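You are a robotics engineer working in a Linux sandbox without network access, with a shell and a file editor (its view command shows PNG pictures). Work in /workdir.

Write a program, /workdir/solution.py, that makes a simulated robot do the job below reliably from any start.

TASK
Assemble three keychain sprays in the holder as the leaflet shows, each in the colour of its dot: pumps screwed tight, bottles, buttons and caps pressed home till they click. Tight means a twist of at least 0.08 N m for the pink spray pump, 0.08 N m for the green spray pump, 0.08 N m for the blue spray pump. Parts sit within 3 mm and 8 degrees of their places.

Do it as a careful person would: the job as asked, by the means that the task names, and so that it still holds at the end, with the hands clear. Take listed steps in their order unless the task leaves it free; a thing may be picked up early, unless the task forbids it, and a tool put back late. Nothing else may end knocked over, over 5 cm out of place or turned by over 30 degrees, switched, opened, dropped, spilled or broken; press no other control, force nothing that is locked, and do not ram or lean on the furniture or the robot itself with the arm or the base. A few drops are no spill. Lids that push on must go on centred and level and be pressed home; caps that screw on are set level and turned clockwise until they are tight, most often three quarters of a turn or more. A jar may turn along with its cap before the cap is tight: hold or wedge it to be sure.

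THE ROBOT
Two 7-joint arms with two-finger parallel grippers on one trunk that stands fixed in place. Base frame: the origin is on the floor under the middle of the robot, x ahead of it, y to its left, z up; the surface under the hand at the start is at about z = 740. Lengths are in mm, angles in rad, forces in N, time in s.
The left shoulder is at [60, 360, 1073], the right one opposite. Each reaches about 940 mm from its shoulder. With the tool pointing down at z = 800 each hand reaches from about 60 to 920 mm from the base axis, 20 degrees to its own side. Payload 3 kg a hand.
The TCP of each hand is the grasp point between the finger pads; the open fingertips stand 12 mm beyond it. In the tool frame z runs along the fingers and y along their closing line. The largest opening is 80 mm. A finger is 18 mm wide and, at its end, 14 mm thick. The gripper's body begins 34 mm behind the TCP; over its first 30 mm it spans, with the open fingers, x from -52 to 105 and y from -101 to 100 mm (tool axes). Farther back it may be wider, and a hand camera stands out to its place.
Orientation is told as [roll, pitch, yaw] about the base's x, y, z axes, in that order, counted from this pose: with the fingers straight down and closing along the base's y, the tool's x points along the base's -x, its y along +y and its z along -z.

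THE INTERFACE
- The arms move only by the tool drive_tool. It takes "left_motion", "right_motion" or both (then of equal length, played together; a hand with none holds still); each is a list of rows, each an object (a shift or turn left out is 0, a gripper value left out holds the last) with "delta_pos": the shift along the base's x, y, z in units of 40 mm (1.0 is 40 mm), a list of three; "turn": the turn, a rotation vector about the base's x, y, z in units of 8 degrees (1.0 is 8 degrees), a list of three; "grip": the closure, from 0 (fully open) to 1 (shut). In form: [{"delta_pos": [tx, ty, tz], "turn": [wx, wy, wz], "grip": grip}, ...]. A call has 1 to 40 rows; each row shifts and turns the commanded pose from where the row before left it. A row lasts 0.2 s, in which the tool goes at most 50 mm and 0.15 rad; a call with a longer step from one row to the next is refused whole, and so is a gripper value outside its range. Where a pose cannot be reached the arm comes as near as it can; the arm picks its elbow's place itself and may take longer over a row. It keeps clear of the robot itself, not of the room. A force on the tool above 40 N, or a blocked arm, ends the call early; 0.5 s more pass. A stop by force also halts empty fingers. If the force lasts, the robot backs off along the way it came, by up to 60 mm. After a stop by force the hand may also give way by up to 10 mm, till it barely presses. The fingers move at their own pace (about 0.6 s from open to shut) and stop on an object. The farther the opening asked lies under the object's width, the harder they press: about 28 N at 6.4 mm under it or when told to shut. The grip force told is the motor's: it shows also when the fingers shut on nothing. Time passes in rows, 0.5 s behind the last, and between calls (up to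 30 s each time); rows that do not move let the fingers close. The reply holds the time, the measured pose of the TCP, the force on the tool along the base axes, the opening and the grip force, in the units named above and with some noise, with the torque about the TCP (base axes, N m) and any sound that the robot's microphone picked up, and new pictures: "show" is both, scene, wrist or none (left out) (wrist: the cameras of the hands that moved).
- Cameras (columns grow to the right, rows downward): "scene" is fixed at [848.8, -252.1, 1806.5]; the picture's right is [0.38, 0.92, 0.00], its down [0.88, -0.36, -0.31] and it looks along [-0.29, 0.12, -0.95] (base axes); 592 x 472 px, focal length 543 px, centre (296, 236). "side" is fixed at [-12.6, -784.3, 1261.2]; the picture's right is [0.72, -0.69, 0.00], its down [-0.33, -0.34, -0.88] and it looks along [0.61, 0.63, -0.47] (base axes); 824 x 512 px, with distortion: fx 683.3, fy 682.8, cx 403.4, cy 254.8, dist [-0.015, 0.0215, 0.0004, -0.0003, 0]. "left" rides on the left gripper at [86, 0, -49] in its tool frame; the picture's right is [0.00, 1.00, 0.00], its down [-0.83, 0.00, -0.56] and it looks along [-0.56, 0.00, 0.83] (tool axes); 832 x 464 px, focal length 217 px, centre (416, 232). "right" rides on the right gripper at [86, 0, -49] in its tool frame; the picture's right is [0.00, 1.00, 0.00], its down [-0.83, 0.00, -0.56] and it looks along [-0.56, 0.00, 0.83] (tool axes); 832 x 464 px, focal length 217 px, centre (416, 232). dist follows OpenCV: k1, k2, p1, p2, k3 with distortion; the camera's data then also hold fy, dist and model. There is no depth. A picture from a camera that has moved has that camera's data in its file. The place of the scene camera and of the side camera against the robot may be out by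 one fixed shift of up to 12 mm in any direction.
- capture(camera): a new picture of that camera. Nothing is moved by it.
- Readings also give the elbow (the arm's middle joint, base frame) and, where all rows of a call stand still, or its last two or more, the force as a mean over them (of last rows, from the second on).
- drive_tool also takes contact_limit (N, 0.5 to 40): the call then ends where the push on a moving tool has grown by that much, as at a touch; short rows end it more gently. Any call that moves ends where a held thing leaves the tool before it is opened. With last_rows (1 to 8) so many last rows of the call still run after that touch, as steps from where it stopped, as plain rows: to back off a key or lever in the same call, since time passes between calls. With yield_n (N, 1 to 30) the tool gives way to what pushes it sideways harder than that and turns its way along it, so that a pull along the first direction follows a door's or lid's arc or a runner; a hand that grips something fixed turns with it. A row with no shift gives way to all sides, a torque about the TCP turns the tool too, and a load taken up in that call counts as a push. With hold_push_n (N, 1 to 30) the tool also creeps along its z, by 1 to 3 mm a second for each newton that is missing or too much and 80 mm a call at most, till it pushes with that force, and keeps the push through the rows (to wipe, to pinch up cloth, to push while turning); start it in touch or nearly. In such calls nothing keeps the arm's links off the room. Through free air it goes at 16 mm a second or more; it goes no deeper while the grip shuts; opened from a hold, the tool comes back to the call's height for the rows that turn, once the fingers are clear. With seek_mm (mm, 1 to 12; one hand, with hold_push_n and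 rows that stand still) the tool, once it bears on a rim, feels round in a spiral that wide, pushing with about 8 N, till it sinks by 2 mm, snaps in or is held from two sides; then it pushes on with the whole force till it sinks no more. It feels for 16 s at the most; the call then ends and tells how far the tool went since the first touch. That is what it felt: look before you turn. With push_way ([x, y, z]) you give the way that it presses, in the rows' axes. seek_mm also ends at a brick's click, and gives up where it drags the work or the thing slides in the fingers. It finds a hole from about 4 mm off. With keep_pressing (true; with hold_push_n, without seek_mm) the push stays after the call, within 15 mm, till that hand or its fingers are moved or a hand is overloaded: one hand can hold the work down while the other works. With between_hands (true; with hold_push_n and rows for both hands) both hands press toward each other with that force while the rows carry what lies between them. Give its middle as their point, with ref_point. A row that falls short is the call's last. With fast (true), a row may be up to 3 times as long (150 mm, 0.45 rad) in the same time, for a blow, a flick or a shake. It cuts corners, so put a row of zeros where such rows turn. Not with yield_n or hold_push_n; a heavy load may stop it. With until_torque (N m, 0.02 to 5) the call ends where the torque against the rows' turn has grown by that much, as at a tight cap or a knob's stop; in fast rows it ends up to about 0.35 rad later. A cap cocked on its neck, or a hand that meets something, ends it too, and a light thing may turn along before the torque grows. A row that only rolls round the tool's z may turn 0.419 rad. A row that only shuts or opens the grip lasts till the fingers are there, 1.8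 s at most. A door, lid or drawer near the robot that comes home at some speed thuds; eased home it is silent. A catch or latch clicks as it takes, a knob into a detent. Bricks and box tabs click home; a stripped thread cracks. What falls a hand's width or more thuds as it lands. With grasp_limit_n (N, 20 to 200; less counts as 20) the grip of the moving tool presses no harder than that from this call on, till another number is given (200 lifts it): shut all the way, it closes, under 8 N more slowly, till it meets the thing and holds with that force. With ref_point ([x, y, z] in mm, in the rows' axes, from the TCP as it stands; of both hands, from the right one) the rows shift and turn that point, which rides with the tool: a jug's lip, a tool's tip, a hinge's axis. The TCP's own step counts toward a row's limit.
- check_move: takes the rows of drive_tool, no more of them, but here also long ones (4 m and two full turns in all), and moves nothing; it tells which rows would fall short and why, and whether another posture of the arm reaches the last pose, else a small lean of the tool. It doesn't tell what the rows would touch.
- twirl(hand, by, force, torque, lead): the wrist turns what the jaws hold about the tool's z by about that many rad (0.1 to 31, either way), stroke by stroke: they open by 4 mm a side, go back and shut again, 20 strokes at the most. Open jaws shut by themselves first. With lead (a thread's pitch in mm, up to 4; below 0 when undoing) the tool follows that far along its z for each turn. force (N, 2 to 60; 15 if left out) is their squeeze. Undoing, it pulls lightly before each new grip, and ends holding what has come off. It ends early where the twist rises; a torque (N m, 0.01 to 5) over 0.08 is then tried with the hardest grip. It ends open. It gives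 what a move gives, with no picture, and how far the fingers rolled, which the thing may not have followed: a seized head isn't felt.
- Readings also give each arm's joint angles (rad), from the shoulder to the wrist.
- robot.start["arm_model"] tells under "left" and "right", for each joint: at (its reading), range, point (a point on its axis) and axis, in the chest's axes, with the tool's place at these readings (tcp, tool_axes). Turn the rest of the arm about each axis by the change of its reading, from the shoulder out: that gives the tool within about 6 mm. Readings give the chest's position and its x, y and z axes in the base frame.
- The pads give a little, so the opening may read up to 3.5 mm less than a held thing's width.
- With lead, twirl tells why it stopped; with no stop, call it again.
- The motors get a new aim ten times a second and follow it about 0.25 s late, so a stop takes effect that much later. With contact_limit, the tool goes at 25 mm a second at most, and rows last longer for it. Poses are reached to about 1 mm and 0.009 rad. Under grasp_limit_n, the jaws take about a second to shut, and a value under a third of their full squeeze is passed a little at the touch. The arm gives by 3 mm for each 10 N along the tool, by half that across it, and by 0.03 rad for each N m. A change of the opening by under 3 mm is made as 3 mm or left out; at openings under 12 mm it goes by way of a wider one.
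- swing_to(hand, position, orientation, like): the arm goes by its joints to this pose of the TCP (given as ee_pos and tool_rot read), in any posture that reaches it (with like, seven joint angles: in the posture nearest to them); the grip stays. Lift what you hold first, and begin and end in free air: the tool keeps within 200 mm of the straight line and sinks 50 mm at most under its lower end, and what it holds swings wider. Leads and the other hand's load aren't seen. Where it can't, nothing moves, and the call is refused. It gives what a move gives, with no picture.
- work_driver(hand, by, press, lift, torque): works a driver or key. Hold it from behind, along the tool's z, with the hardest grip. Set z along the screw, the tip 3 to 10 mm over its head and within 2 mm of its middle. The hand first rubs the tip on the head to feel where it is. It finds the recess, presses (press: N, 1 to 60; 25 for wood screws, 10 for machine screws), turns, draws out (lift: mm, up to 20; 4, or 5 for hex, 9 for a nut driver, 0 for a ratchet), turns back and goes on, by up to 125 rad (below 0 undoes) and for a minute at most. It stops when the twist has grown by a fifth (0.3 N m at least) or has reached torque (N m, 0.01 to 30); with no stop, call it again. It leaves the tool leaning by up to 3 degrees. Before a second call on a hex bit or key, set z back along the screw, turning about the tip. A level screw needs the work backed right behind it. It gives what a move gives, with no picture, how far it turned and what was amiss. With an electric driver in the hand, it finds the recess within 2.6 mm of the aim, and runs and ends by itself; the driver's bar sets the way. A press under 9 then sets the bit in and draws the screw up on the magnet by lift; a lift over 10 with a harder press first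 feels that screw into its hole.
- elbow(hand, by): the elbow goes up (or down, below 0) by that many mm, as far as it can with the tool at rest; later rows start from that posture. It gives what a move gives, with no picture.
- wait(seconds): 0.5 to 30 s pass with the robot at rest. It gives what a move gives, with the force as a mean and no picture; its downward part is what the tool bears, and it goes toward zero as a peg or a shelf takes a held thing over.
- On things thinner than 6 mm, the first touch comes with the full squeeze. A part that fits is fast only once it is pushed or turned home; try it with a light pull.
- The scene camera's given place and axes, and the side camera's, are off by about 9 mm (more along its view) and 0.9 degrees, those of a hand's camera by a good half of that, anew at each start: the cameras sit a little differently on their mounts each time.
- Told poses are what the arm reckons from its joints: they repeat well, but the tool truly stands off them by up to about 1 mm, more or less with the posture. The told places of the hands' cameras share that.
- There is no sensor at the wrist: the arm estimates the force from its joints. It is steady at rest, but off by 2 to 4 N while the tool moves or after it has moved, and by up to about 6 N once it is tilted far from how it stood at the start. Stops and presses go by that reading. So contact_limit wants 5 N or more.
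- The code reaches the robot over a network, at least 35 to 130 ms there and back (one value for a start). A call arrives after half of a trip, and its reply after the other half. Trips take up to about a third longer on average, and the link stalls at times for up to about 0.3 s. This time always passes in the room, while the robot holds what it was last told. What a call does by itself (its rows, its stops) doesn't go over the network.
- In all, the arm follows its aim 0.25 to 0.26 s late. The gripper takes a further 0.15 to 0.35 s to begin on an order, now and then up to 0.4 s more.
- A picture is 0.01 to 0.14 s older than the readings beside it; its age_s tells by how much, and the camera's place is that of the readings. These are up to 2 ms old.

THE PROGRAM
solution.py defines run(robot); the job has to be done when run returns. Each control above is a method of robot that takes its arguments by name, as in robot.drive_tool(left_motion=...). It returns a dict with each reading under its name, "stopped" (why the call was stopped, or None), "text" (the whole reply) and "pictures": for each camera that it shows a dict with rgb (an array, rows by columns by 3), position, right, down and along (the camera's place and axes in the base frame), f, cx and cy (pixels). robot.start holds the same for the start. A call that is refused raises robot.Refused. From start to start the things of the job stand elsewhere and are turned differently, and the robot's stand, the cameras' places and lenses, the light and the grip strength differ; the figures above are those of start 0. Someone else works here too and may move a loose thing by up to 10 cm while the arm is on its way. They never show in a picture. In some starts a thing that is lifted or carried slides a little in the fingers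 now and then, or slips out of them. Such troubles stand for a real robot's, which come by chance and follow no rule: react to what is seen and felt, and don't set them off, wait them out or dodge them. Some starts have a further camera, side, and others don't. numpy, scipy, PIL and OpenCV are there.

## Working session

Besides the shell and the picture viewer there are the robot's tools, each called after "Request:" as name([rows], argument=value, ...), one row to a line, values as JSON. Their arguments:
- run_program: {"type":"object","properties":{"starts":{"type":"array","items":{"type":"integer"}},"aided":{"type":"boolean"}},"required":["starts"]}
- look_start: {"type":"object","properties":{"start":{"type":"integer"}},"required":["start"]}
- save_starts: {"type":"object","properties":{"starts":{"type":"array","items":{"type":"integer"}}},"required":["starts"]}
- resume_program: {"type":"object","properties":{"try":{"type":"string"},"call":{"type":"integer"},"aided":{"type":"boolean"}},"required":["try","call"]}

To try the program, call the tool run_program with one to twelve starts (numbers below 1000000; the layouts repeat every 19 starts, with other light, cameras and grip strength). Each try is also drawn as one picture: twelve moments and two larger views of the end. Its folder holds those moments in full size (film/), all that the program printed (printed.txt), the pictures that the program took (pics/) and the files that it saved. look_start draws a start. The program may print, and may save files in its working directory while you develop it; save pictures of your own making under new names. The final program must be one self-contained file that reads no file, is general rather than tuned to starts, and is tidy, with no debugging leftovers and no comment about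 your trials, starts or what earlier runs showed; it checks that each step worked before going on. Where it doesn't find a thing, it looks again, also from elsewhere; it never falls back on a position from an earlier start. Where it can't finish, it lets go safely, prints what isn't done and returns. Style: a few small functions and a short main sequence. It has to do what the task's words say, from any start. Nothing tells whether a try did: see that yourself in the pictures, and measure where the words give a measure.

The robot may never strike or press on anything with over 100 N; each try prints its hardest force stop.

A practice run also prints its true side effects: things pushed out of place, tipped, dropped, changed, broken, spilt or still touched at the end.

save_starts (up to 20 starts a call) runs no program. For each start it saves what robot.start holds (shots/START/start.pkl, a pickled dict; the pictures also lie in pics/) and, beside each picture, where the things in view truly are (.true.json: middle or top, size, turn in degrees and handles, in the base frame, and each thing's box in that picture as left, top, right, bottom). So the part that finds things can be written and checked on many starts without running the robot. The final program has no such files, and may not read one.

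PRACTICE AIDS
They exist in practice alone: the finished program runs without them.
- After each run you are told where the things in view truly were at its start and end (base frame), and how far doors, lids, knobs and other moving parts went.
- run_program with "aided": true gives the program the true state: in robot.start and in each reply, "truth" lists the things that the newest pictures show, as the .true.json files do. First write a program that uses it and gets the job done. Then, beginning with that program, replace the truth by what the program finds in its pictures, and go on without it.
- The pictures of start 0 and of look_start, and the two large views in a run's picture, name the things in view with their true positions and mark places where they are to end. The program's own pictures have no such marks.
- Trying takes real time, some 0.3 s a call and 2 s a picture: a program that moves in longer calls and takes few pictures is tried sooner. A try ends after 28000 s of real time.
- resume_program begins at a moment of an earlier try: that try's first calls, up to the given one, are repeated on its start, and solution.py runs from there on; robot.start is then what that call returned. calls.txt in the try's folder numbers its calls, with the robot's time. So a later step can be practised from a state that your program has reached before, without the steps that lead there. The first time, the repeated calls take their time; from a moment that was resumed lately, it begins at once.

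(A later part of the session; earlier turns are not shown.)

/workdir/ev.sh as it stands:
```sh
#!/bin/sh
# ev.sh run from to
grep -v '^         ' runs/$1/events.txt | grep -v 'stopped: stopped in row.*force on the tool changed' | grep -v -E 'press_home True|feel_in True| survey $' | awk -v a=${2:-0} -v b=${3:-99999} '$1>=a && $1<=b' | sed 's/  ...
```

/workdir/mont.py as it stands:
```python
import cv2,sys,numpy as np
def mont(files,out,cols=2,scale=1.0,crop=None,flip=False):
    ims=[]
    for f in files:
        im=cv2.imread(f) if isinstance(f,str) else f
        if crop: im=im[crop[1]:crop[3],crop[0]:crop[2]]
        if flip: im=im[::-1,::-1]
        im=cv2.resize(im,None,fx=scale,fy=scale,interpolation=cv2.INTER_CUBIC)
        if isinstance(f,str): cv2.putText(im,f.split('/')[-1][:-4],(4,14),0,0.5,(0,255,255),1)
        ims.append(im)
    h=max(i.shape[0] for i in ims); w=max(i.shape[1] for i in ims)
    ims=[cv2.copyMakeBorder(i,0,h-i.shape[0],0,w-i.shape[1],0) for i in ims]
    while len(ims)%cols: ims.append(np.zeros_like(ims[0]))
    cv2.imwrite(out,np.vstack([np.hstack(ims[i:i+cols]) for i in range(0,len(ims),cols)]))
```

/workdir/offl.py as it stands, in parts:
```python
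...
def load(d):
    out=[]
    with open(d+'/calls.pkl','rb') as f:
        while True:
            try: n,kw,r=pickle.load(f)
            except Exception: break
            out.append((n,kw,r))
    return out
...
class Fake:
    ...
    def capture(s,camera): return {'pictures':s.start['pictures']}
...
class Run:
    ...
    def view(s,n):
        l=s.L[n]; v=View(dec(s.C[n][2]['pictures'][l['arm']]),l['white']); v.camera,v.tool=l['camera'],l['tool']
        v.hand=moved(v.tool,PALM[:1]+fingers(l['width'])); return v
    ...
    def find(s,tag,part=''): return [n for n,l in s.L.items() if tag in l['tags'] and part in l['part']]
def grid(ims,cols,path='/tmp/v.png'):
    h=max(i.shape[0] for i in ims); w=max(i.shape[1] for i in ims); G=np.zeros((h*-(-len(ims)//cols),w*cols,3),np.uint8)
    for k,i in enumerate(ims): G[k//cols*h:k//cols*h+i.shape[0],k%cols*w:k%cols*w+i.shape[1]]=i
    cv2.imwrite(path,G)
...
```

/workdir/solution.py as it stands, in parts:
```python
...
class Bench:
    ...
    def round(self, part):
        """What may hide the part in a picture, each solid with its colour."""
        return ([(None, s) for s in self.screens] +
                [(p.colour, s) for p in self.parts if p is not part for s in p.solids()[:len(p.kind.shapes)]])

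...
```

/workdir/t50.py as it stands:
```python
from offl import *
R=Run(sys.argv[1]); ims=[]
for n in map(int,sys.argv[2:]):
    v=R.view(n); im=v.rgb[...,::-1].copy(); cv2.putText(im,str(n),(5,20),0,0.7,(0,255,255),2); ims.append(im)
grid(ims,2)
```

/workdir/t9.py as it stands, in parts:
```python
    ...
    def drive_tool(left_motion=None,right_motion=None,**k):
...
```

View /tmp/v.png

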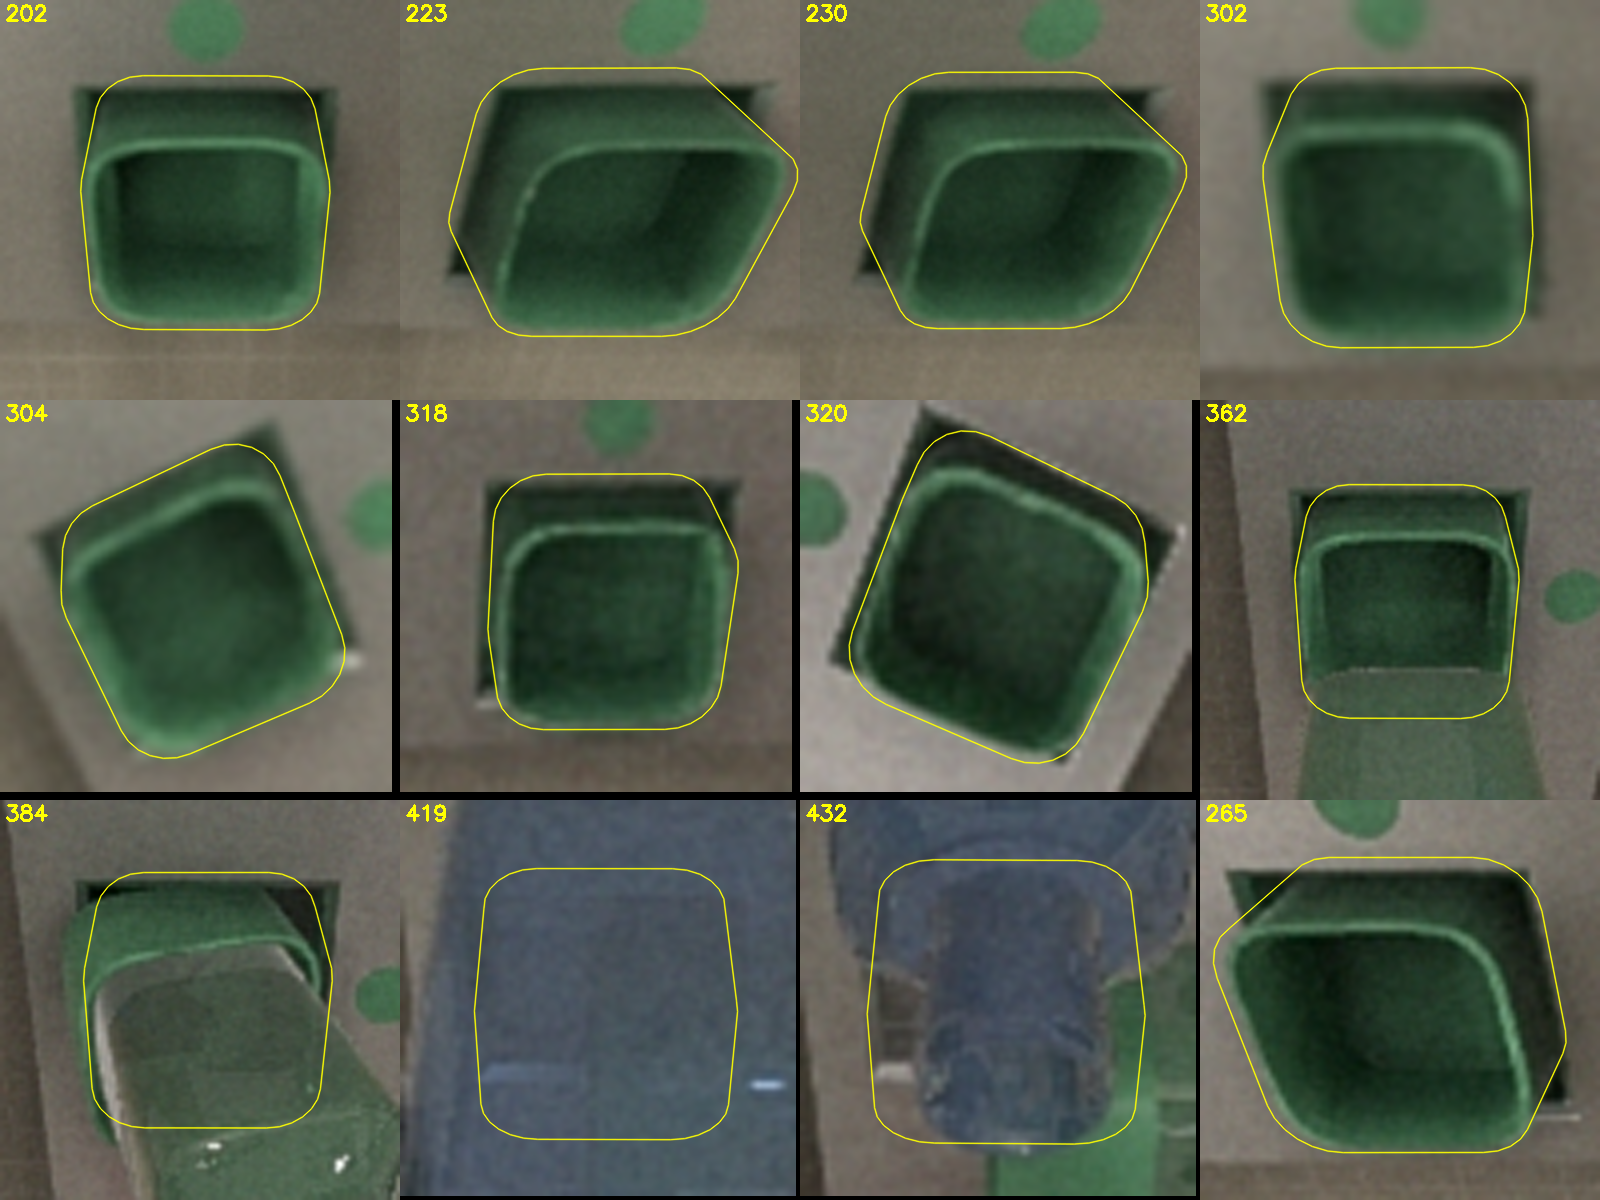

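```bash
cd /workdir && export OMP_NUM_THREADS=1 OPENBLAS_NUM_THREADS=1; python - <<'E'
from offl import *
C=load('runs/018_start99')
for i in (377,381,382,383):
    print(i,C[i][0]); print(C[i][2]['text'][:1500]); print()
E
python cl.py 018_start99 274 279; python cl.py 018_start99 427 432; ./ev.sh 018_start100 0 700 | uniq | tail -50
```

```text
377 swing_to
time_s: 562.5
left_ee_pos: [400.9, 525.2, 1041.2]
left_tool_rot: [0.0, -0.002, 0.003]
left_contact_force: [0.7, -2.3, 0.9]
left_ft_torque: [0.37, -0.16, 0.05]
left_grip_width: 79.8
left_gripper_force: 0.0
left_joint angles: [-0.424, -0.487, -0.026, 2.642, -0.014, 0.986, -0.436]
left_elbow: [-9.1, 331.2, 1390.9]
right_ee_pos: [539.5, 105.2, 844.8]
right_tool_rot: [0.0, -0.002, 1.571]
right_contact_force: [-0.4, -0.7, 1.1]
right_ft_torque: [0.06, -0.12, 0.19]
right_grip_width: 33.6
right_gripper_force: 22.7
right_joint angles: [0.857, 0.651, -0.096, 1.737, 0.086, 0.756, -0.853]
right_elbow: [234.0, -171.0, 1274.1]
chest position: [-0.1, 0.0, 1073.0]
chest axes: [[1.0, 0.0, 0.0001], [0.0, 1.0, 0.0], [-0.0001, 0.0, 1.0]]

381 drive_tool
time_s: 569.8
left_ee_pos: [400.4, 525.0, 1041.5]
left_tool_rot: [0.0, -0.002, 0.003]
left_contact_force: [0.6, -2.1, 0.8]
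left_mean force: [0.62, -2.11, 0.84]
left_ft_torque: [0.33, -0.18, 0.09]
left_grip_width: 79.8
left_gripper_force: 0.0
left_joint angles: [-0.424, -0.487, -0.026, 2.642, -0.014, 0.986, -0.436]
left_elbow: [-9.1, 331.2, 1390.9]
right_ee_pos: [541.2, 105.4, 812.4]
right_tool_rot: [0.0, 0.003, 1.567]
right_contact_force: [-6.4, -7.6, 25.3]
right_mean force: [-5.4, -6.59, 23.01]
right_ft_torque: [-0.37, 0.0, 0.08]
right_grip_width: 33.6
right_gripper_force: 22.1
right_joint angles: [0.846, 0.719, -0.086, 1.716, 0.082, 0.712, -0.848]
right_elbow: [244.0, -163.1, 1257.1]
right joints allow a turn about the tool's z of: [3.316, -3.316]
chest position: [-0.5, -0.2, 1073.0]
chest axes: [[1.0, 0.0, 0.0006], [0.0, 1.0, 0.0002], [-0.0006, -0.0002, 1.0]]
heard: snap

382 drive_tool
time_s: 571.8
left_ee_pos: [400.9, 525.3, 1041.1]
left_tool_rot: [0.0, -0.002, 0.003]
left_contact_force: [0.9, -1.8, 1.0]
left_mean force: [0.94, -1.85, 0.99]
left_ft_torque: [0.16, -0.04, -0.05]
left_grip_width: 79.8
left_gripper_force: 0.0
left_joint angles: [-0.424, -0.487, -0.026, 2.642, -0.014, 0.986, -0.436]
left_elbow: [-9.1, 331.2, 1390.9]
right_ee_pos: [541.0, 105.0, 812.7]
right_tool_rot: [0.0, 0.002, 1.569]
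right_contact_force: [-0.2, -0.8, 1.0]
right_mean force: [-0.11, -0.74, 1.48]
right_ft_torque: [-0.07, -0.07, 0.07]
right_grip_width: 45.6
right_gripper_force: 0.0
right_joint angles: [0.845, 0.716, -0.084, 1.721, 0.082, 0.709, -0.85]
right_elbow: [244.0, -163.0, 1258.0]
right joints allow a turn about the tool's z of: [3.316, -3.316]
chest position: [-0.0, 0.0, 1073.0]
chest axes: [[1.0, 0.0, 0.0], [0.0, 1.0, 0.0], [0.0, 0.0, 1.0]]

383 drive_tool
time_s: 573.8
left_ee_pos: [400.9, 525.2, 1041.2]
left_tool_rot: [0.0, -0.002, 0.003]
left_contact_force: [0.9, -1.9, 1.0]
left_ft_torque: [0.17, -0.04, -0.04]
left_grip_width: 79.8
left_gripper_force: 0.1
left_joint angles: [-0.424, -0.487, -0.026, 2.642, -0.014, 0.986, -0.436]
left_elbow: [-9.1, 331.2, 1390.9]
right_ee_pos: [540.1, 106.3, 850.0]
right_tool_rot: [0.0, 0.002, 1.569]
right_contact_force: [0.0, -0.6, 0.2]
right_ft_torque: [-0.07, -0.04, 0.07]
right_grip_width: 45.6
right_gripper_force: 0.1
right_joint angles: [0.845, 0.646, -0.082, 1.731, 0.07, 0.768, -0.84]
right_elbow: [234.9, -173.0, 1276.1]
right joints allow a turn about the tool's z of: [3.316, -3.316]
chest position: [-0.0, 0.0, 1073.0]
chest axes: [[1.0, 0.0, 0.0], [0.0, 1.0, 0.0], [0.0, 0.0, 1.0]]

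274 drive r 9r [-0.1 0.4 -16.6] contact=6 -> [539.2 186.6 811.4] [-0 0 0] F[1 0 2] w33.6 STOP
275 drive r 6r [0 0 0] hold_pu=18 -> [539.6 186.8 810.8] [-0 0 0] F[-3 -6 19] w33.6
276 drive r 6r [0 0 0] hold_pu=24 -> [540.1 186.7 809.8] [-0 -0 0] F[-3 -7 24] w33.6heard: snap
277 drive r 1r grip 46 grasp_l=200 -> [539.6 186.6 810.3] [-0 -0 0] F[0 0 2] w45.8
278 drive r 3r [0 0 50] -> [538.8 186.1 847 ] [-0 0 0] F[0 -1 0] w45.8
279 capture right
427 drive r 4r [0.1 0.2 -19.5] contact=6 -> [540.1 26.2 823.3] [0 1 90] F[-1 -1 2] w33.6
428 drive r 9r [0.1 -0.5 -16.1] contact=6 -> [540.9 25.7 813.6] [0 0 90] F[-1 0 2] w33.6 STOP
429 drive r 6r [0 0 0] hold_pu=18 -> [541.5 26.1 811.7] [-0 0 90] F[-4 -3 18] w33.6heard: snap
430 drive r 1r grip 46 grasp_l=200 -> [541.4 26 812.1] [-0 0 90] F[-1 -1 -0] w45.6
431 drive r 3r [0 0 50] -> [539.7 25.6 852.6] [-0 0 90] F[-2 -1 -0] w45.6
432 capture right
 176 269 press True F [-2.4 -2.1 18.8] z 813.2 
 179 272 fit_part DONE pink bottle 
 187 285 inspect green bottle left 
 197 301 take green bottle left pass cost 2.2 w 32.6 
 204 312 measure_hold green bottle left slide 12.4 d(tool) [-9.9 -0.8 -2.0] [-0.0 -3.7 -0.0] 
 205 312 heard: thud
 211 320 measure_hold green bottle left slide 2.6 d(tool) [-2.1 0.2 0.5] [-0.0 -1.0 0.0] 
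 219 333 hand_over green bottle to right w 33.0 
 228 346 measure_hold green bottle right slide 0.6 d(tool) [-0.1 -0.5 -0.3] [0.0 0.1 -0.0] 
 231 351 lower green bottle over 1.2 F [-0.4 0.4 3.4] 
 233 353 heard: snap
 233 355 press True F [-5.6 -1.8 22.6] z 811.0 
 236 358 fit_part DONE green bottle 
 244 371 inspect blue bottle left 
 252 382 take blue bottle left pass cost 3.6 w 32.7 
 260 392 measure_hold blue bottle left slide 2.4 d(tool) [-1.7 -0.5 -1.2] [-0.0 1.2 -0.0] 
 268 405 hand_over blue bottle to right w 32.8 
 277 419 measure_hold blue bottle right slide 2.4 d(tool) [-2.3 -0.2 -0.5] [-0.1 -0.1 0.0] 
 280 424 lower blue bottle over 1.2 F [-0.5 1.1 3.1] 
 282 425 heard: snap
 282 427 press True F [-4.3 -0.8 21.2] z 811.8 
 285 430 fit_part DONE blue bottle 
 291 440 inspect pink collar left 
 300 453 take pink collar left fit cost 0.4 w 25.1 
 302 455 measure_hold pink collar left slide 1.1 d(tool) [0.0 0.0 0.0] [0.0 0.0 0.0] 
 305 460 lower pink collar over -4.6 F [-0.8 -1.2 1.5] 
 308 462 TROUBLE the pink collar is not on its seat
 346 526 inspect green collar left 
 355 539 take green collar left fit cost 0.4 w 25.1 
 358 542 measure_hold green collar left slide 0.6 d(tool) [0.0 0.0 0.0] [0.0 0.0 0.0] 
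 361 547 lower green collar over -2.4 F [-1.0 -0.7 2.0] 
 367 552 bearing green collar -1.0 
 368 553 fit_part DONE green collar 
 375 564 inspect blue collar left 
 384 577 take blue collar left fit cost 0.4 w 25.1 
 387 581 measure_hold blue collar left slide 0.4 d(tool) [0.0 0.0 0.0] [0.0 0.0 0.0] 
 390 586 lower blue collar over -2.4 F [-0.9 -1.0 2.0] 
 396 591 bearing blue collar -1.0 
 397 592 fit_part DONE blue collar 
 397 592 TROUBLE the pink collar was not found
 434 654 TROUBLE the pink collar is not where it was
 470 717 TROUBLE the pink collar is not where it was
 502 769 TROUBLE the pink collar was not found
 536 833 inspect pink collar right 
 542 844 TROUBLE the pink button is not where it was
 579 908 TROUBLE the pink collar is not where it was
 611 962 TROUBLE the pink collar was not found
 646 1029 TROUBLE the pink collar is not where it was
 682 1092 inspect pink collar right 
 688 1102 TROUBLE the fingers missed the pink collar
```

```bash
cd /workdir && export OMP_NUM_THREADS=1 OPENBLAS_NUM_THREADS=1; python cl.py 018_start100 172 213; python t50.py 018_start100 179 185 203 204
```

```text
172 swing l to [400 426 1040] [0 -0 0] -> [399.5 426.6 1040.1] [-0 0 0] F[-0 -2 -0] w79.8
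173 swing r to [542 85 844] [0 1 -0] -> [542.9 85.2 844.6] [0 1 0] F[-0 -0 1] w33.5
174 drive r 4r [-0.6 -0.1 -19.8] contact=6 -> [542.1 85 824.5] [0 1 0] F[0 1 2] w33.5
175 drive r 9r [0.2 0.1 -16.7] contact=6 -> [542.7 85.7 814.2] [0 1 0] F[1 1 3] w33.5 STOP
176 drive r 6r [0 0 0] hold_pu=18 -> [542.7 86.2 812.9] [1 1 0] F[-2 -2 19] w33.5heard: snap
177 drive r 1r grip 46 grasp_l=200 -> [542.7 86 812.9] [1 1 0] F[1 1 1] w45.6
178 drive r 3r [0 0 50] -> [542.2 85.1 854.1] [0 1 0] F[0 1 0] w45.6
179 capture right
180 swing r to [585 -276 993] [1 1 -0] -> [584.4 -276.4 992.1] [1 1 -0] F[-0 2 1] w45.6
181 swing r to [400 -515 1040] [0 -0 0] -> [399.7 -514.6 1039.7] [-0 -0 0] F[-1 -0 1] w45.6
182 swing l to [554 321 980] [-2 0 -0] -> [554.5 320.6 980.6] [-1 -0 -0] F[-2 -1 1] w79.8
183 swing l to [632 157 821] [0 -0 0] -> [631.8 156.9 821.9] [0 0 0] F[-1 0 0] w79.8
184 capture left
185 swing l to [632 157 822] [-0 0 -70] -> [631.8 157.6 822.2] [-0 0 -70] F[1 -0 -0] w79.8
186 swing l to [632 157 821] [0 -0 -140] -> [631.8 157.2 822.2] [-0 0 -140] F[-0 -1 0] w79.8
187 capture left
188 drive l 1r grip 48 grasp_l=200 -> [631.8 157.3 822.2] [-0 0 -140] F[-0 -1 0] w47.9
189 swing l to [632 157 877] [-0 0 -140] -> [631.3 156.6 877.5] [-0 0 -140] F[1 -1 -0] w47.9
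190 swing l to [620 151 842] [-1 -0 -64] -> [620 151.8 842.2] [-1 -0 -64] F[0 -2 1] w47.9
191 swing l to [611 153 813] [-0 0 13] -> [610.9 153.5 813.8] [0 0 13] F[-0 -1 1] w47.9
192 capture left
193 drive l 1r [-1 -1.3 -12.3] -> [610 152.1 801.9] [0 -0 13] F[-0 -1 1] w47.9
194 drive l 7r [-0.1 0.1 -33.4] contact=7 -> [610.4 151.5 768.5] [0 -0 13] F[-1 1 2] w47.9
195 drive l 1r grip 0 grasp_l=22 -> [610.4 151.5 768.5] [0 -0 13] F[-0 1 2] w32.6
196 drive l 1r [-0.5 0.7 14 ] -> [609.6 152.5 782 ] [-0 0 13] F[0 -0 -1] w32.6
197 drive l 4r [0.3 -0.3 50.5] -> [609.7 151.8 831.7] [0 -0 13] F[-1 -0 0] w32.6
198 swing l to [610 151 927] [0 -0 13] -> [609.6 151.6 927.1] [0 0 13] F[-0 -1 -0] w32.6
199 swing l to [528 48 895] [-25 -13 -40] -> [527.9 48.2 894.5] [-25 -12 -40] F[0 -2 0] w32.6
200 swing l to [462 0 867] [0 -45 -90] -> [462.3 0.3 867.3] [-1 -45 -89] F[-2 -4 0] w32.6
201 swing r to [489 -282 995] [28 -6 4] -> [489.1 -282.7 994.4] [28 -6 4] F[0 -2 0] w45.6
202 swing r to [462 -69 932] [45 0 -0] -> [464.7 -76.9 936.9] [44 -1 -1] F[3 -20 15] w46.9
203 capture left
204 capture right
205 swing r to [492 -289 996] [27 -7 4] -> [492 -289.5 995.6] [27 -7 4] F[2 0 -0] w45.6heard: thud
206 swing r to [400 -515 1040] [0 -0 0] -> [399.4 -515 1039.6] [0 -0 -0] F[-1 1 1] w45.6
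207 swing l to [462 0 867] [-0 -47 -90] -> [462.4 0.5 867.5] [0 -47 -90] F[-2 -3 0] w32.6
208 swing r to [491 -279 991] [30 -6 5] -> [491.4 -279 990.9] [30 -6 5] F[1 -1 0] w45.6
209 swing r to [462 -66 921] [47 -0 -0] -> [462.3 -65.7 921.1] [47 -0 -0] F[1 -1 1] w45.6
210 capture left
211 capture right
212 drive r 2r [0.2 17.2 -17 ] -> [462.3 -49 903.5] [48 -0 0] F[1 -2 1] w45.6
213 drive r 7r [0.2 25 -21.5] contact=7 -> [462.3 -23.6 882.2] [48 -0 -0] F[1 -0 2] w45.6Traceback (most recent call last):
  File "/workdir/t50.py", line 4, in <module>
    v=R.view(n); im=v.rgb[...,::-1].copy(); cv2.putText(im,str(n),(5,20),0,0.7,(0,255,255),2); ims.append(im)
  File "/workdir/offl.py", line 73, in view
    l=s.L[n]; v=View(dec(s.C[n][2]['pictures'][l['arm']]),l['white']); v.camera,v.tool=l['camera'],l['tool']
      ~~~^^^
KeyError: 185
```

View /tmp/v.png

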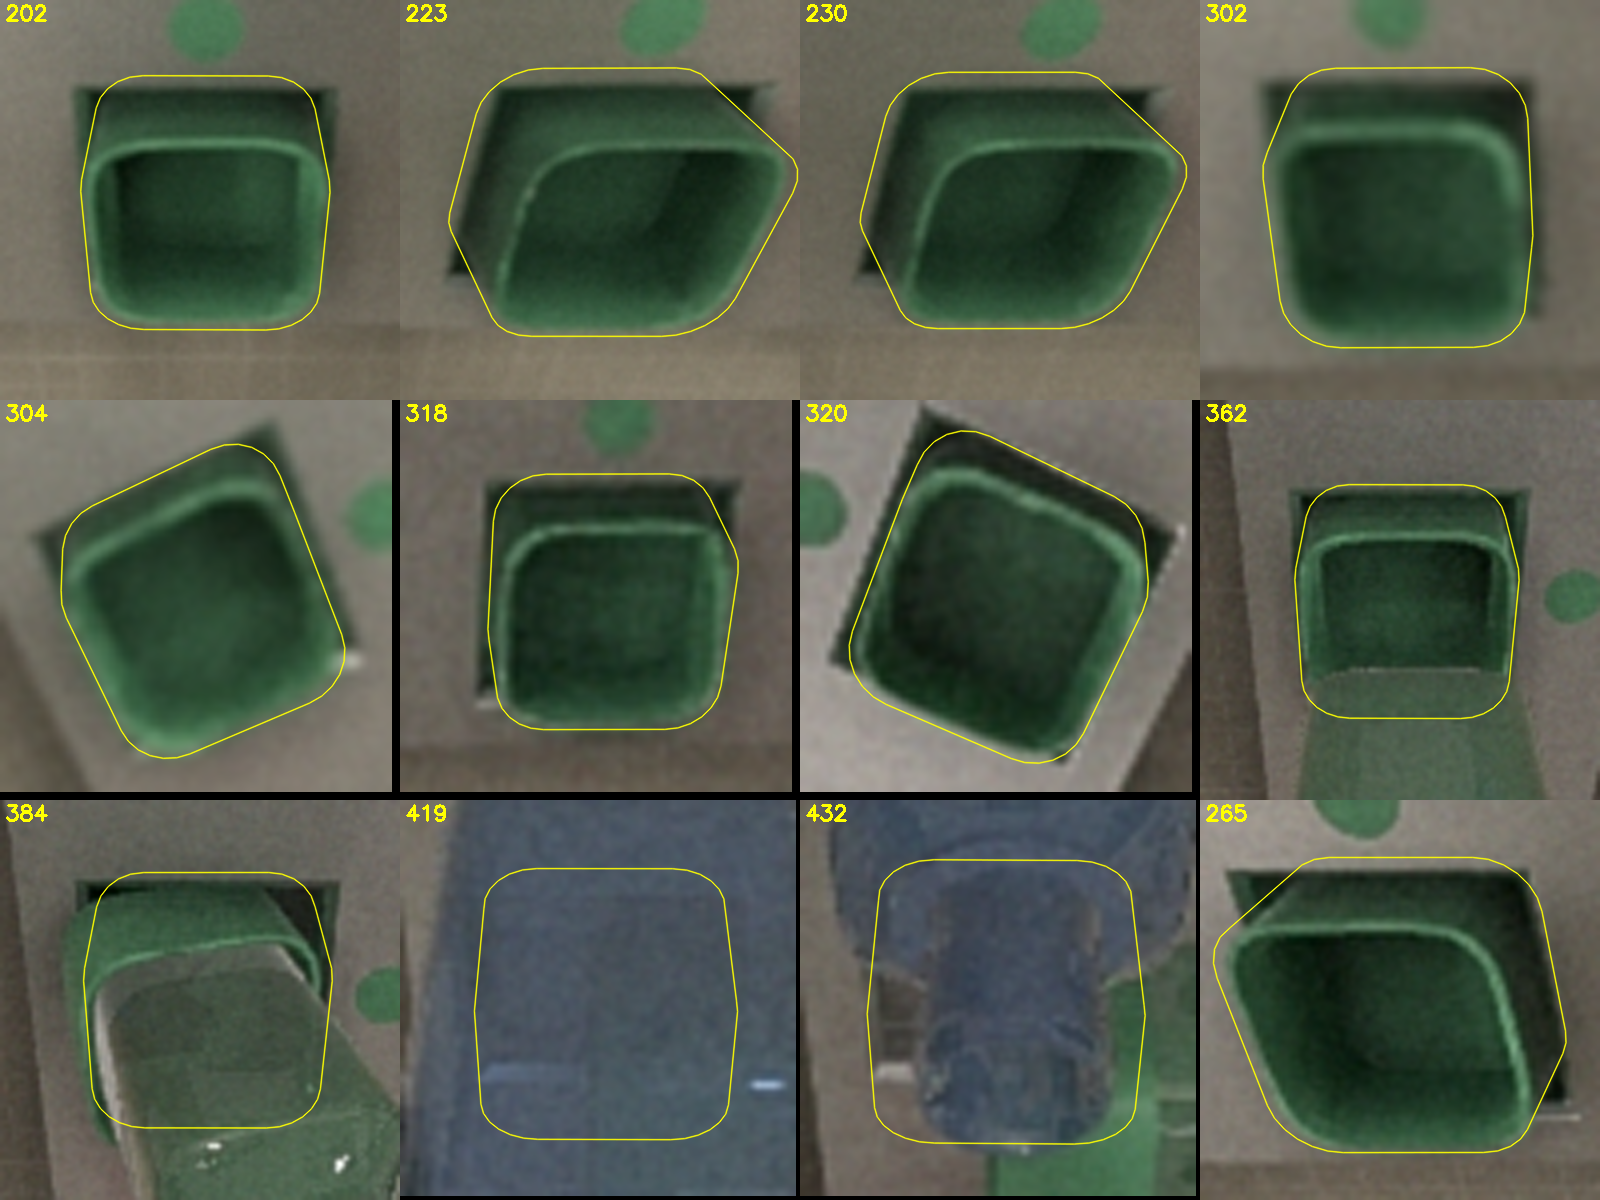

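```bash
cd /workdir && export OMP_NUM_THREADS=1 OPENBLAS_NUM_THREADS=1; python t50.py 018_start100 179 184 203 204
```

```text
(no output)
```

View /tmp/v.png

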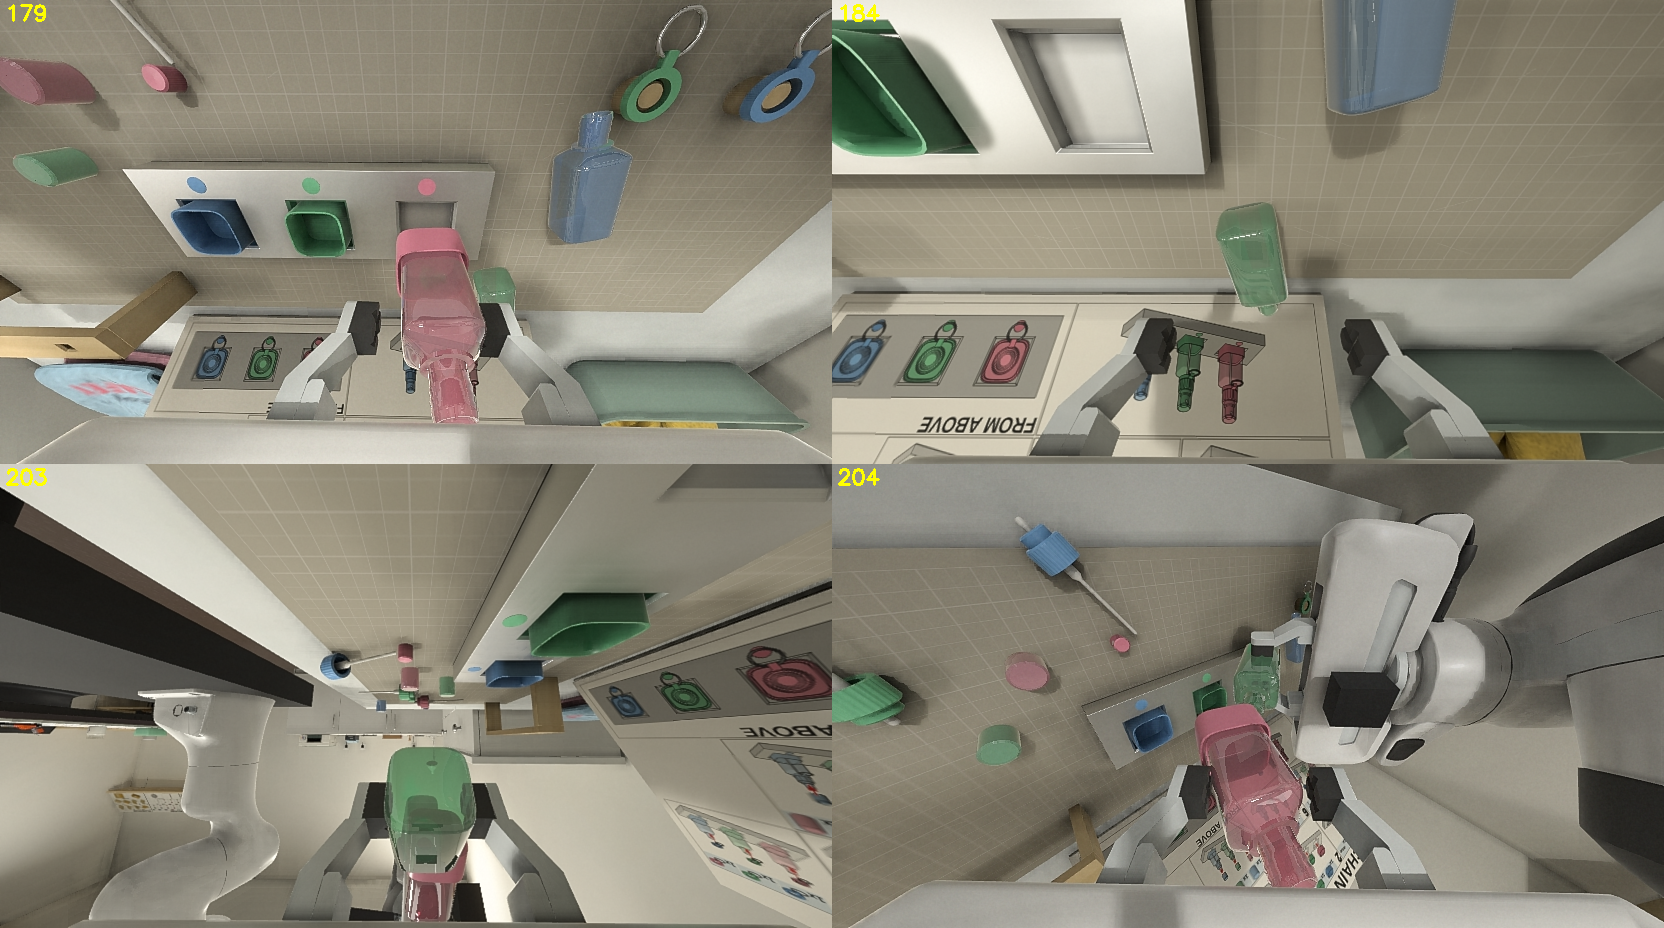

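```bash
cd /workdir; export OMP_NUM_THREADS=1 OPENBLAS_NUM_THREADS=1; python cl.py 018_start100 150 172; python - <<'E'
from offl import *
R=Run('018_start100')
ims=[]
for n in (R.find('put_on','pink bottle')[0],179):
    v=R.view(n); ims.append(cv2.resize(v.rgb[200:440,300:560,::-1],None,fx=3,fy=3,interpolation=cv2.INTER_CUBIC))
v=R.view(204); ims.append(cv2.resize(v.rgb[200:440,300:560,::-1],None,fx=3,fy=3,interpolation=cv2.INTER_CUBIC))
R=Run('018_start99'); v=R.view(384); ims.append(cv2.resize(v.rgb[160:400,300:560,::-1],None,fx=3,fy=3,interpolation=cv2.INTER_CUBIC))
grid(ims,2)
E
```

```text
150 swing l to [462 0 867] [0 -45 -90] -> [462 -0.1 867 ] [0 -45 -90] F[-2 -2 -0] w32.7
151 drive r 1r grip 44 grasp_l=200 -> [399.8 -514.4 1039.7] [-0 -0 0] F[0 1 2] w43.8
152 swing r to [489 -283 995] [28 -6 4] -> [489 -282.8 994.3] [28 -5 5] F[0 -0 1] w43.8
153 swing r to [462 -70 931] [45 0 -0] -> [461.5 -70.3 931.1] [45 -0 -0] F[1 -2 1] w43.8
154 capture left
155 capture right
156 drive r 1r [0.3 15.2 -15.5] -> [461.9 -55.1 915.3] [45 0 0] F[1 -0 2] w43.8
157 drive r 7r [-0.1 23.3 -23.1] contact=7 -> [461.8 -32.6 892.4] [45 0 0] F[0 -0 2] w43.8
158 drive r 1r grip 0 grasp_l=22 -> [462.1 -32.6 892.8] [45 0 0] F[1 -0 2] w33.2
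159 drive l 1r grip 45 grasp_l=200 -> [461.8 0.3 867 ] [0 -45 -90] F[-1 -3 -0] w44.8
160 drive l 2r [-0.1 31.8 31.9] -> [462 32.3 899.3] [0 -45 -90] F[-1 -4 -0] w44.8
161 drive r 2r [0.1 -31.8 31.9] -> [461.8 -64.4 923.4] [45 0 0] F[1 0 1] w32.6
162 swing l to [480 210 996] [-20 -26 -48] -> [479.8 210.8 995.7] [-20 -26 -48] F[-1 -2 0] w44.8
163 swing l to [400 426 1040] [0 -0 0] -> [399.8 426 1040.4] [-0 -0 0] F[0 -1 1] w44.8
164 swing r to [500 17 900] [26 10 4] -> [500.5 17.6 900.4] [26 10 4] F[-0 0 1] w32.6
165 swing r to [541 86 867] [0 -0 -0] -> [541.5 86.3 866.5] [-0 0 0] F[-1 -0 1] w33.2
166 capture right
167 drive l 1r grip 80 grasp_l=200 -> [399.8 426 1040.4] [0 -0 0] F[0 -1 0] w79.8
168 swing l to [470 303 973] [-13 -19 -36] -> [470.1 303.1 973 ] [-13 -19 -36] F[-1 -0 1] w79.8
169 swing l to [470 241 872] [0 -25 -65] -> [470.3 240.6 872.5] [0 -25 -65] F[-0 -3 1] w79.8
170 capture left
171 swing l to [471 305 973] [-12 -19 -36] -> [471.1 304.8 972.6] [-12 -19 -36] F[-1 -3 0] w79.8
172 swing l to [400 426 1040] [0 -0 0] -> [399.5 426.6 1040.1] [-0 0 0] F[-0 -2 -0] w79.8
```

View /tmp/v.png

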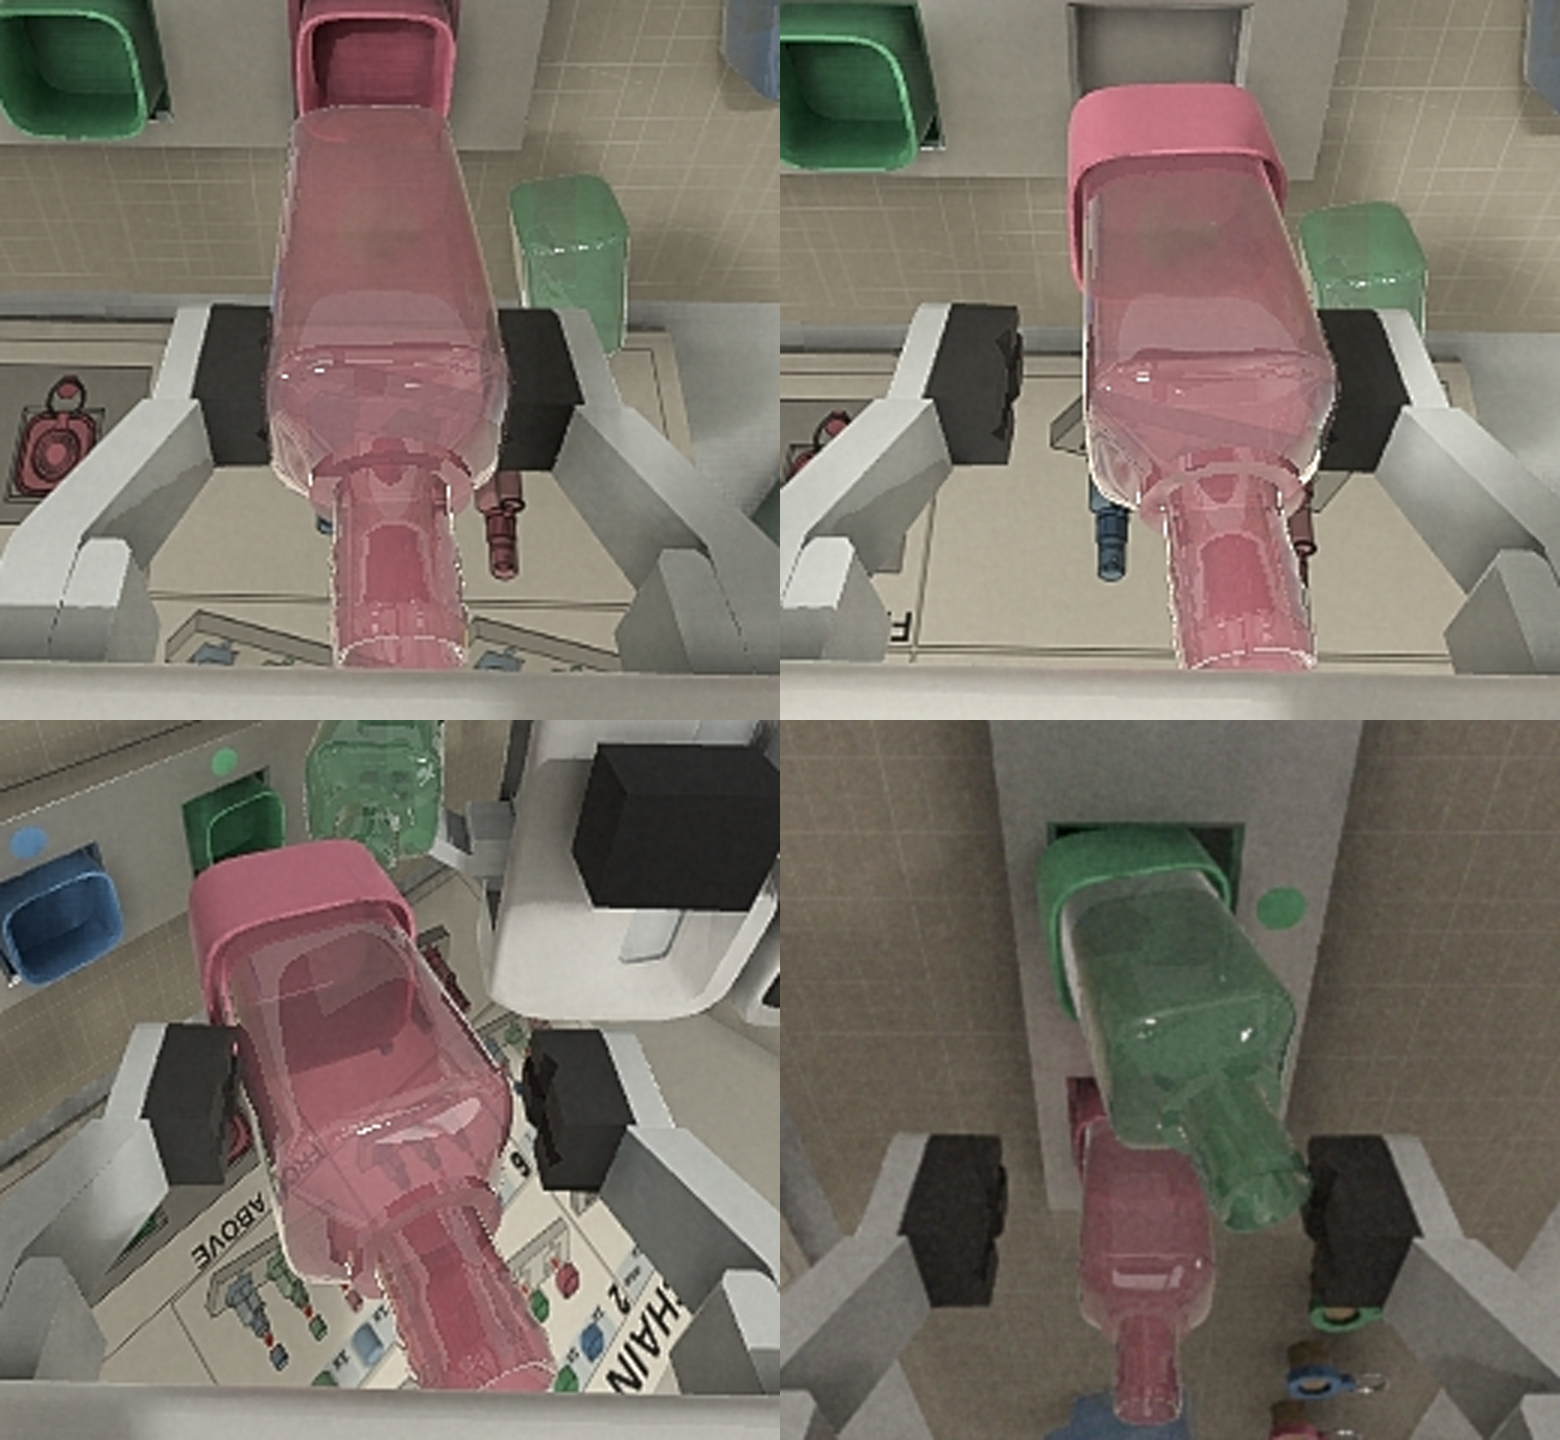

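```bash
cd /workdir && export OMP_NUM_THREADS=1 OPENBLAS_NUM_THREADS=1; cat > t52.py <<'E'
from offl import *
for d in sorted(glob.glob('runs/'+sys.argv[1]+'*')):
    C=load(d)
    for i,(n,kw,r) in enumerate(C):
        if n=='drive_tool' and kw.get('grasp_limit_n',200)<30 and 'refused' not in r:
            h='left' if 'left_motion' in kw else 'right'
            seq=[]; snap=False
            for j in range(i,min(i+60,len(C))):
                n2,k2,r2=C[j]
                if 'refused' in r2 or n2=='capture': continue
                if j>i and n2=='drive_tool' and h+'_motion' in k2 and 'grip' in k2[h+'_motion'][0]: break
                seq.append((r2['time_s']-r['time_s'],r2[h+'_grip_width'],r2[h+'_gripper_force'])); snap|='snap' in r2['text']
            if snap: print(d[5:],i,h[0],' '.join(f'{t:.0f}s:{w:.1f}/{f:.0f}' for t,w,f in seq[:12:2]+seq[-1:]))
E
python t52.py 018
```

```text
018_start100 158 r 0s:33.2/20 2s:32.6/18 6s:32.6/18 10s:32.6/18 13s:33.5/21 17s:33.5/20 28s:33.5/21
018_start100 214 r 0s:33.2/20 2s:33.1/19 6s:33.0/19 10s:33.0/19 13s:33.9/22 17s:33.9/21 30s:33.7/21
018_start100 263 r 0s:33.4/20 2s:32.9/18 6s:32.8/18 10s:32.8/18 13s:33.7/21 18s:33.7/21 30s:33.7/20
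018_start101 208 r 0s:33.2/19 3s:33.2/22 6s:32.9/21 10s:32.9/21 12s:33.9/25 18s:33.9/25 27s:33.6/24
018_start101 254 l 0s:33.9/19 3s:32.5/19 6s:32.5/20 9s:32.5/19 12s:33.6/23 15s:33.6/24 28s:33.6/24
018_start101 305 r 0s:33.6/19 2s:32.5/21 6s:32.5/20 9s:32.5/20 12s:33.6/24 16s:33.6/24 28s:33.6/24
018_start103 181 r 0s:33.0/18 2s:32.8/18 6s:32.8/18 9s:32.8/18 12s:33.7/19 17s:33.7/18 28s:33.7/18
018_start103 227 r 0s:33.1/19 2s:32.8/17 5s:32.8/18 9s:32.8/18 12s:33.7/20 16s:33.7/20 26s:33.7/18
018_start103 281 r 0s:33.2/19 2s:33.1/18 6s:33.0/18 10s:33.0/18 13s:33.9/19 17s:33.9/18 77s:33.8/18
018_start104 230 l 0s:33.4/20 2s:32.6/18 6s:32.6/18 9s:32.6/18 12s:33.8/21 17s:33.8/20 29s:33.8/21
018_start104 280 r 0s:32.8/20 2s:32.5/19 5s:32.5/19 9s:32.5/19 12s:33.6/22 16s:33.6/22 27s:33.6/22
018_start104 328 r 0s:33.3/20 2s:32.6/19 5s:32.6/18 10s:32.6/19 14s:33.8/21 18s:33.8/21 28s:33.8/21
018_start106 233 r 0s:33.1/18 2s:32.7/18 5s:32.7/18 9s:32.7/18 13s:33.8/18 18s:33.8/19 25s:33.8/18
018_start106 280 r 0s:33.1/18 2s:32.7/18 5s:32.7/18 9s:32.7/18 12s:33.8/19 15s:33.8/18 31s:33.8/18
018_start106 329 r 0s:33.4/18 2s:32.7/17 5s:32.7/17 8s:32.7/17 11s:33.8/20 15s:33.8/20 25s:33.8/20
018_start107 188 r 0s:33.1/19 2s:32.8/19 5s:32.8/18 9s:32.8/18 12s:33.5/19 18s:33.5/18 24s:33.5/19
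018_start107 234 r 0s:33.1/19 2s:32.8/18 6s:32.8/19 9s:32.8/18 12s:33.5/21 16s:33.5/21 26s:33.9/18
018_start107 282 r 0s:33.1/19 2s:32.8/18 5s:32.8/18 9s:32.8/18 12s:33.5/21 16s:33.5/21 26s:33.5/18
018_start108 198 r 0s:33.7/19 3s:32.6/22 6s:32.6/22 10s:32.6/22 13s:33.7/24 16s:33.7/24 27s:33.7/25
018_start108 249 r 0s:33.7/19 2s:32.6/22 6s:32.6/22 9s:32.6/22 12s:33.7/24 16s:33.7/24 26s:33.7/24
018_start108 295 r 0s:33.7/19 3s:32.6/22 6s:32.6/22 10s:32.6/22 13s:33.7/25 17s:33.7/25 28s:33.7/24
018_start111 230 r 0s:33.7/20 2s:32.7/19 5s:32.7/19 9s:32.7/18 12s:33.7/21 16s:33.7/21 26s:33.7/21
018_start111 276 r 0s:33.3/21 2s:32.7/19 5s:32.7/19 9s:32.7/19 12s:33.7/21 16s:33.7/22 41s:33.7/22
018_start111 336 r 0s:33.0/20 2s:33.0/20 6s:33.0/20 9s:33.0/20 12s:33.7/21 16s:33.7/22 27s:33.7/22
018_start97 206 l 0s:33.7/21 2s:32.7/18 5s:32.7/19 9s:32.7/19 11s:33.7/21 16s:33.7/21 27s:33.7/21
018_start97 253 r 0s:33.7/21 3s:32.7/19 6s:32.7/18 10s:32.7/18 13s:33.3/20 17s:33.7/20 27s:33.7/21
018_start97 300 r 0s:33.0/21 3s:32.7/20 6s:32.7/20 10s:32.7/20 12s:33.7/23 17s:33.7/23 27s:33.7/24
018_start98 207 r 0s:32.7/23 2s:32.3/23 5s:32.3/23 9s:32.3/24 12s:33.7/22 16s:33.7/23 26s:33.7/23
018_start98 252 r 0s:33.3/23 2s:32.3/22 6s:32.3/23 9s:32.3/23 12s:33.7/23 16s:33.7/23 30s:33.7/23
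018_start98 306 r 0s:33.0/23 2s:32.3/23 6s:32.3/23 10s:32.3/23 13s:33.7/23 18s:33.7/23 28s:33.7/23
018_start99 257 r 0s:33.4/18 2s:32.8/20 6s:32.8/20 9s:32.8/20 13s:33.6/24 16s:33.6/24 29s:33.6/24
018_start99 354 r 0s:33.6/19 3s:33.0/20 6s:32.8/19 11s:32.8/20 14s:33.4/22 19s:33.4/23 38s:33.6/22
018_start99 411 r 0s:33.2/20 3s:32.8/19 6s:32.8/20 9s:32.8/20 12s:33.6/24 16s:33.6/24 27s:33.6/23
```

```bash
cd /workdir
cat > x_rel.py <<'E'
import numpy as np, cv2
PLAN = %s
def run(robot):
    ims=[]
    def snap(tag):
        p=robot.capture(camera='right')['pictures']['right']; im=cv2.resize(np.array(p['rgb'])[170:450,270:570,::-1],None,fx=1.3,fy=1.3)
        cv2.putText(im,tag,(5,20),0,0.6,(0,255,255),2); ims.append(im)
    snap('start')
    for step in PLAN:
        k,v=step
        if k=='g': rows=[{'grip':1-v/80}]; o=dict(grasp_limit_n=200)
        if k=='t': n=int(abs(v)/6+1); rows=[{'turn':[0,0,v/n/8]}]*n; o={}
        if k=='z': n=int(abs(v)/15+1); rows=[{'delta_pos':[0,0,v/n/40]}]*n; o={}
        r=robot.drive_tool(right_motion=rows,**o)
        print(step,np.round(r['right_ee_pos'],1),np.round(r['right_contact_force']),np.round(r['right_ft_torque'],2),r['right_grip_width'],r['stopped'],[l for l in r['text'].split('\n') if 'heard' in l],
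              [(t['name'],t['centre'],t.get('tilt'),t.get('yaw')) for t in r.get('truth',[]) if 'bottle' in t['name'] and 0])
        snap(f'{k} {v}')
    while len(ims)%%4: ims.append(ims[0]*0)
    cv2.imwrite('rel.png',np.vstack([np.hstack(ims[i:i+4]) for i in range(0,len(ims),4)]))
E
cat > mkx.sh <<'E'
#!/bin/sh
python - "$1" <<'P'
import sys
open('/workdir/solution.py','w').write(open('/workdir/x_rel.py').read() % sys.argv[1])
P
E
chmod +x mkx.sh; ./mkx.sh "[('g',46),('t',15),('t',-30),('t',15),('z',20),('z',30)]"; sed -n 174,179p runs/018_start100/calls.txt
```

```text
174 264.3 s drive_tool
175 266.7 s drive_tool
176 268.7 s drive_tool
177 270.6 s drive_tool
178 271.8 s drive_tool
179 271.9 s capture
```

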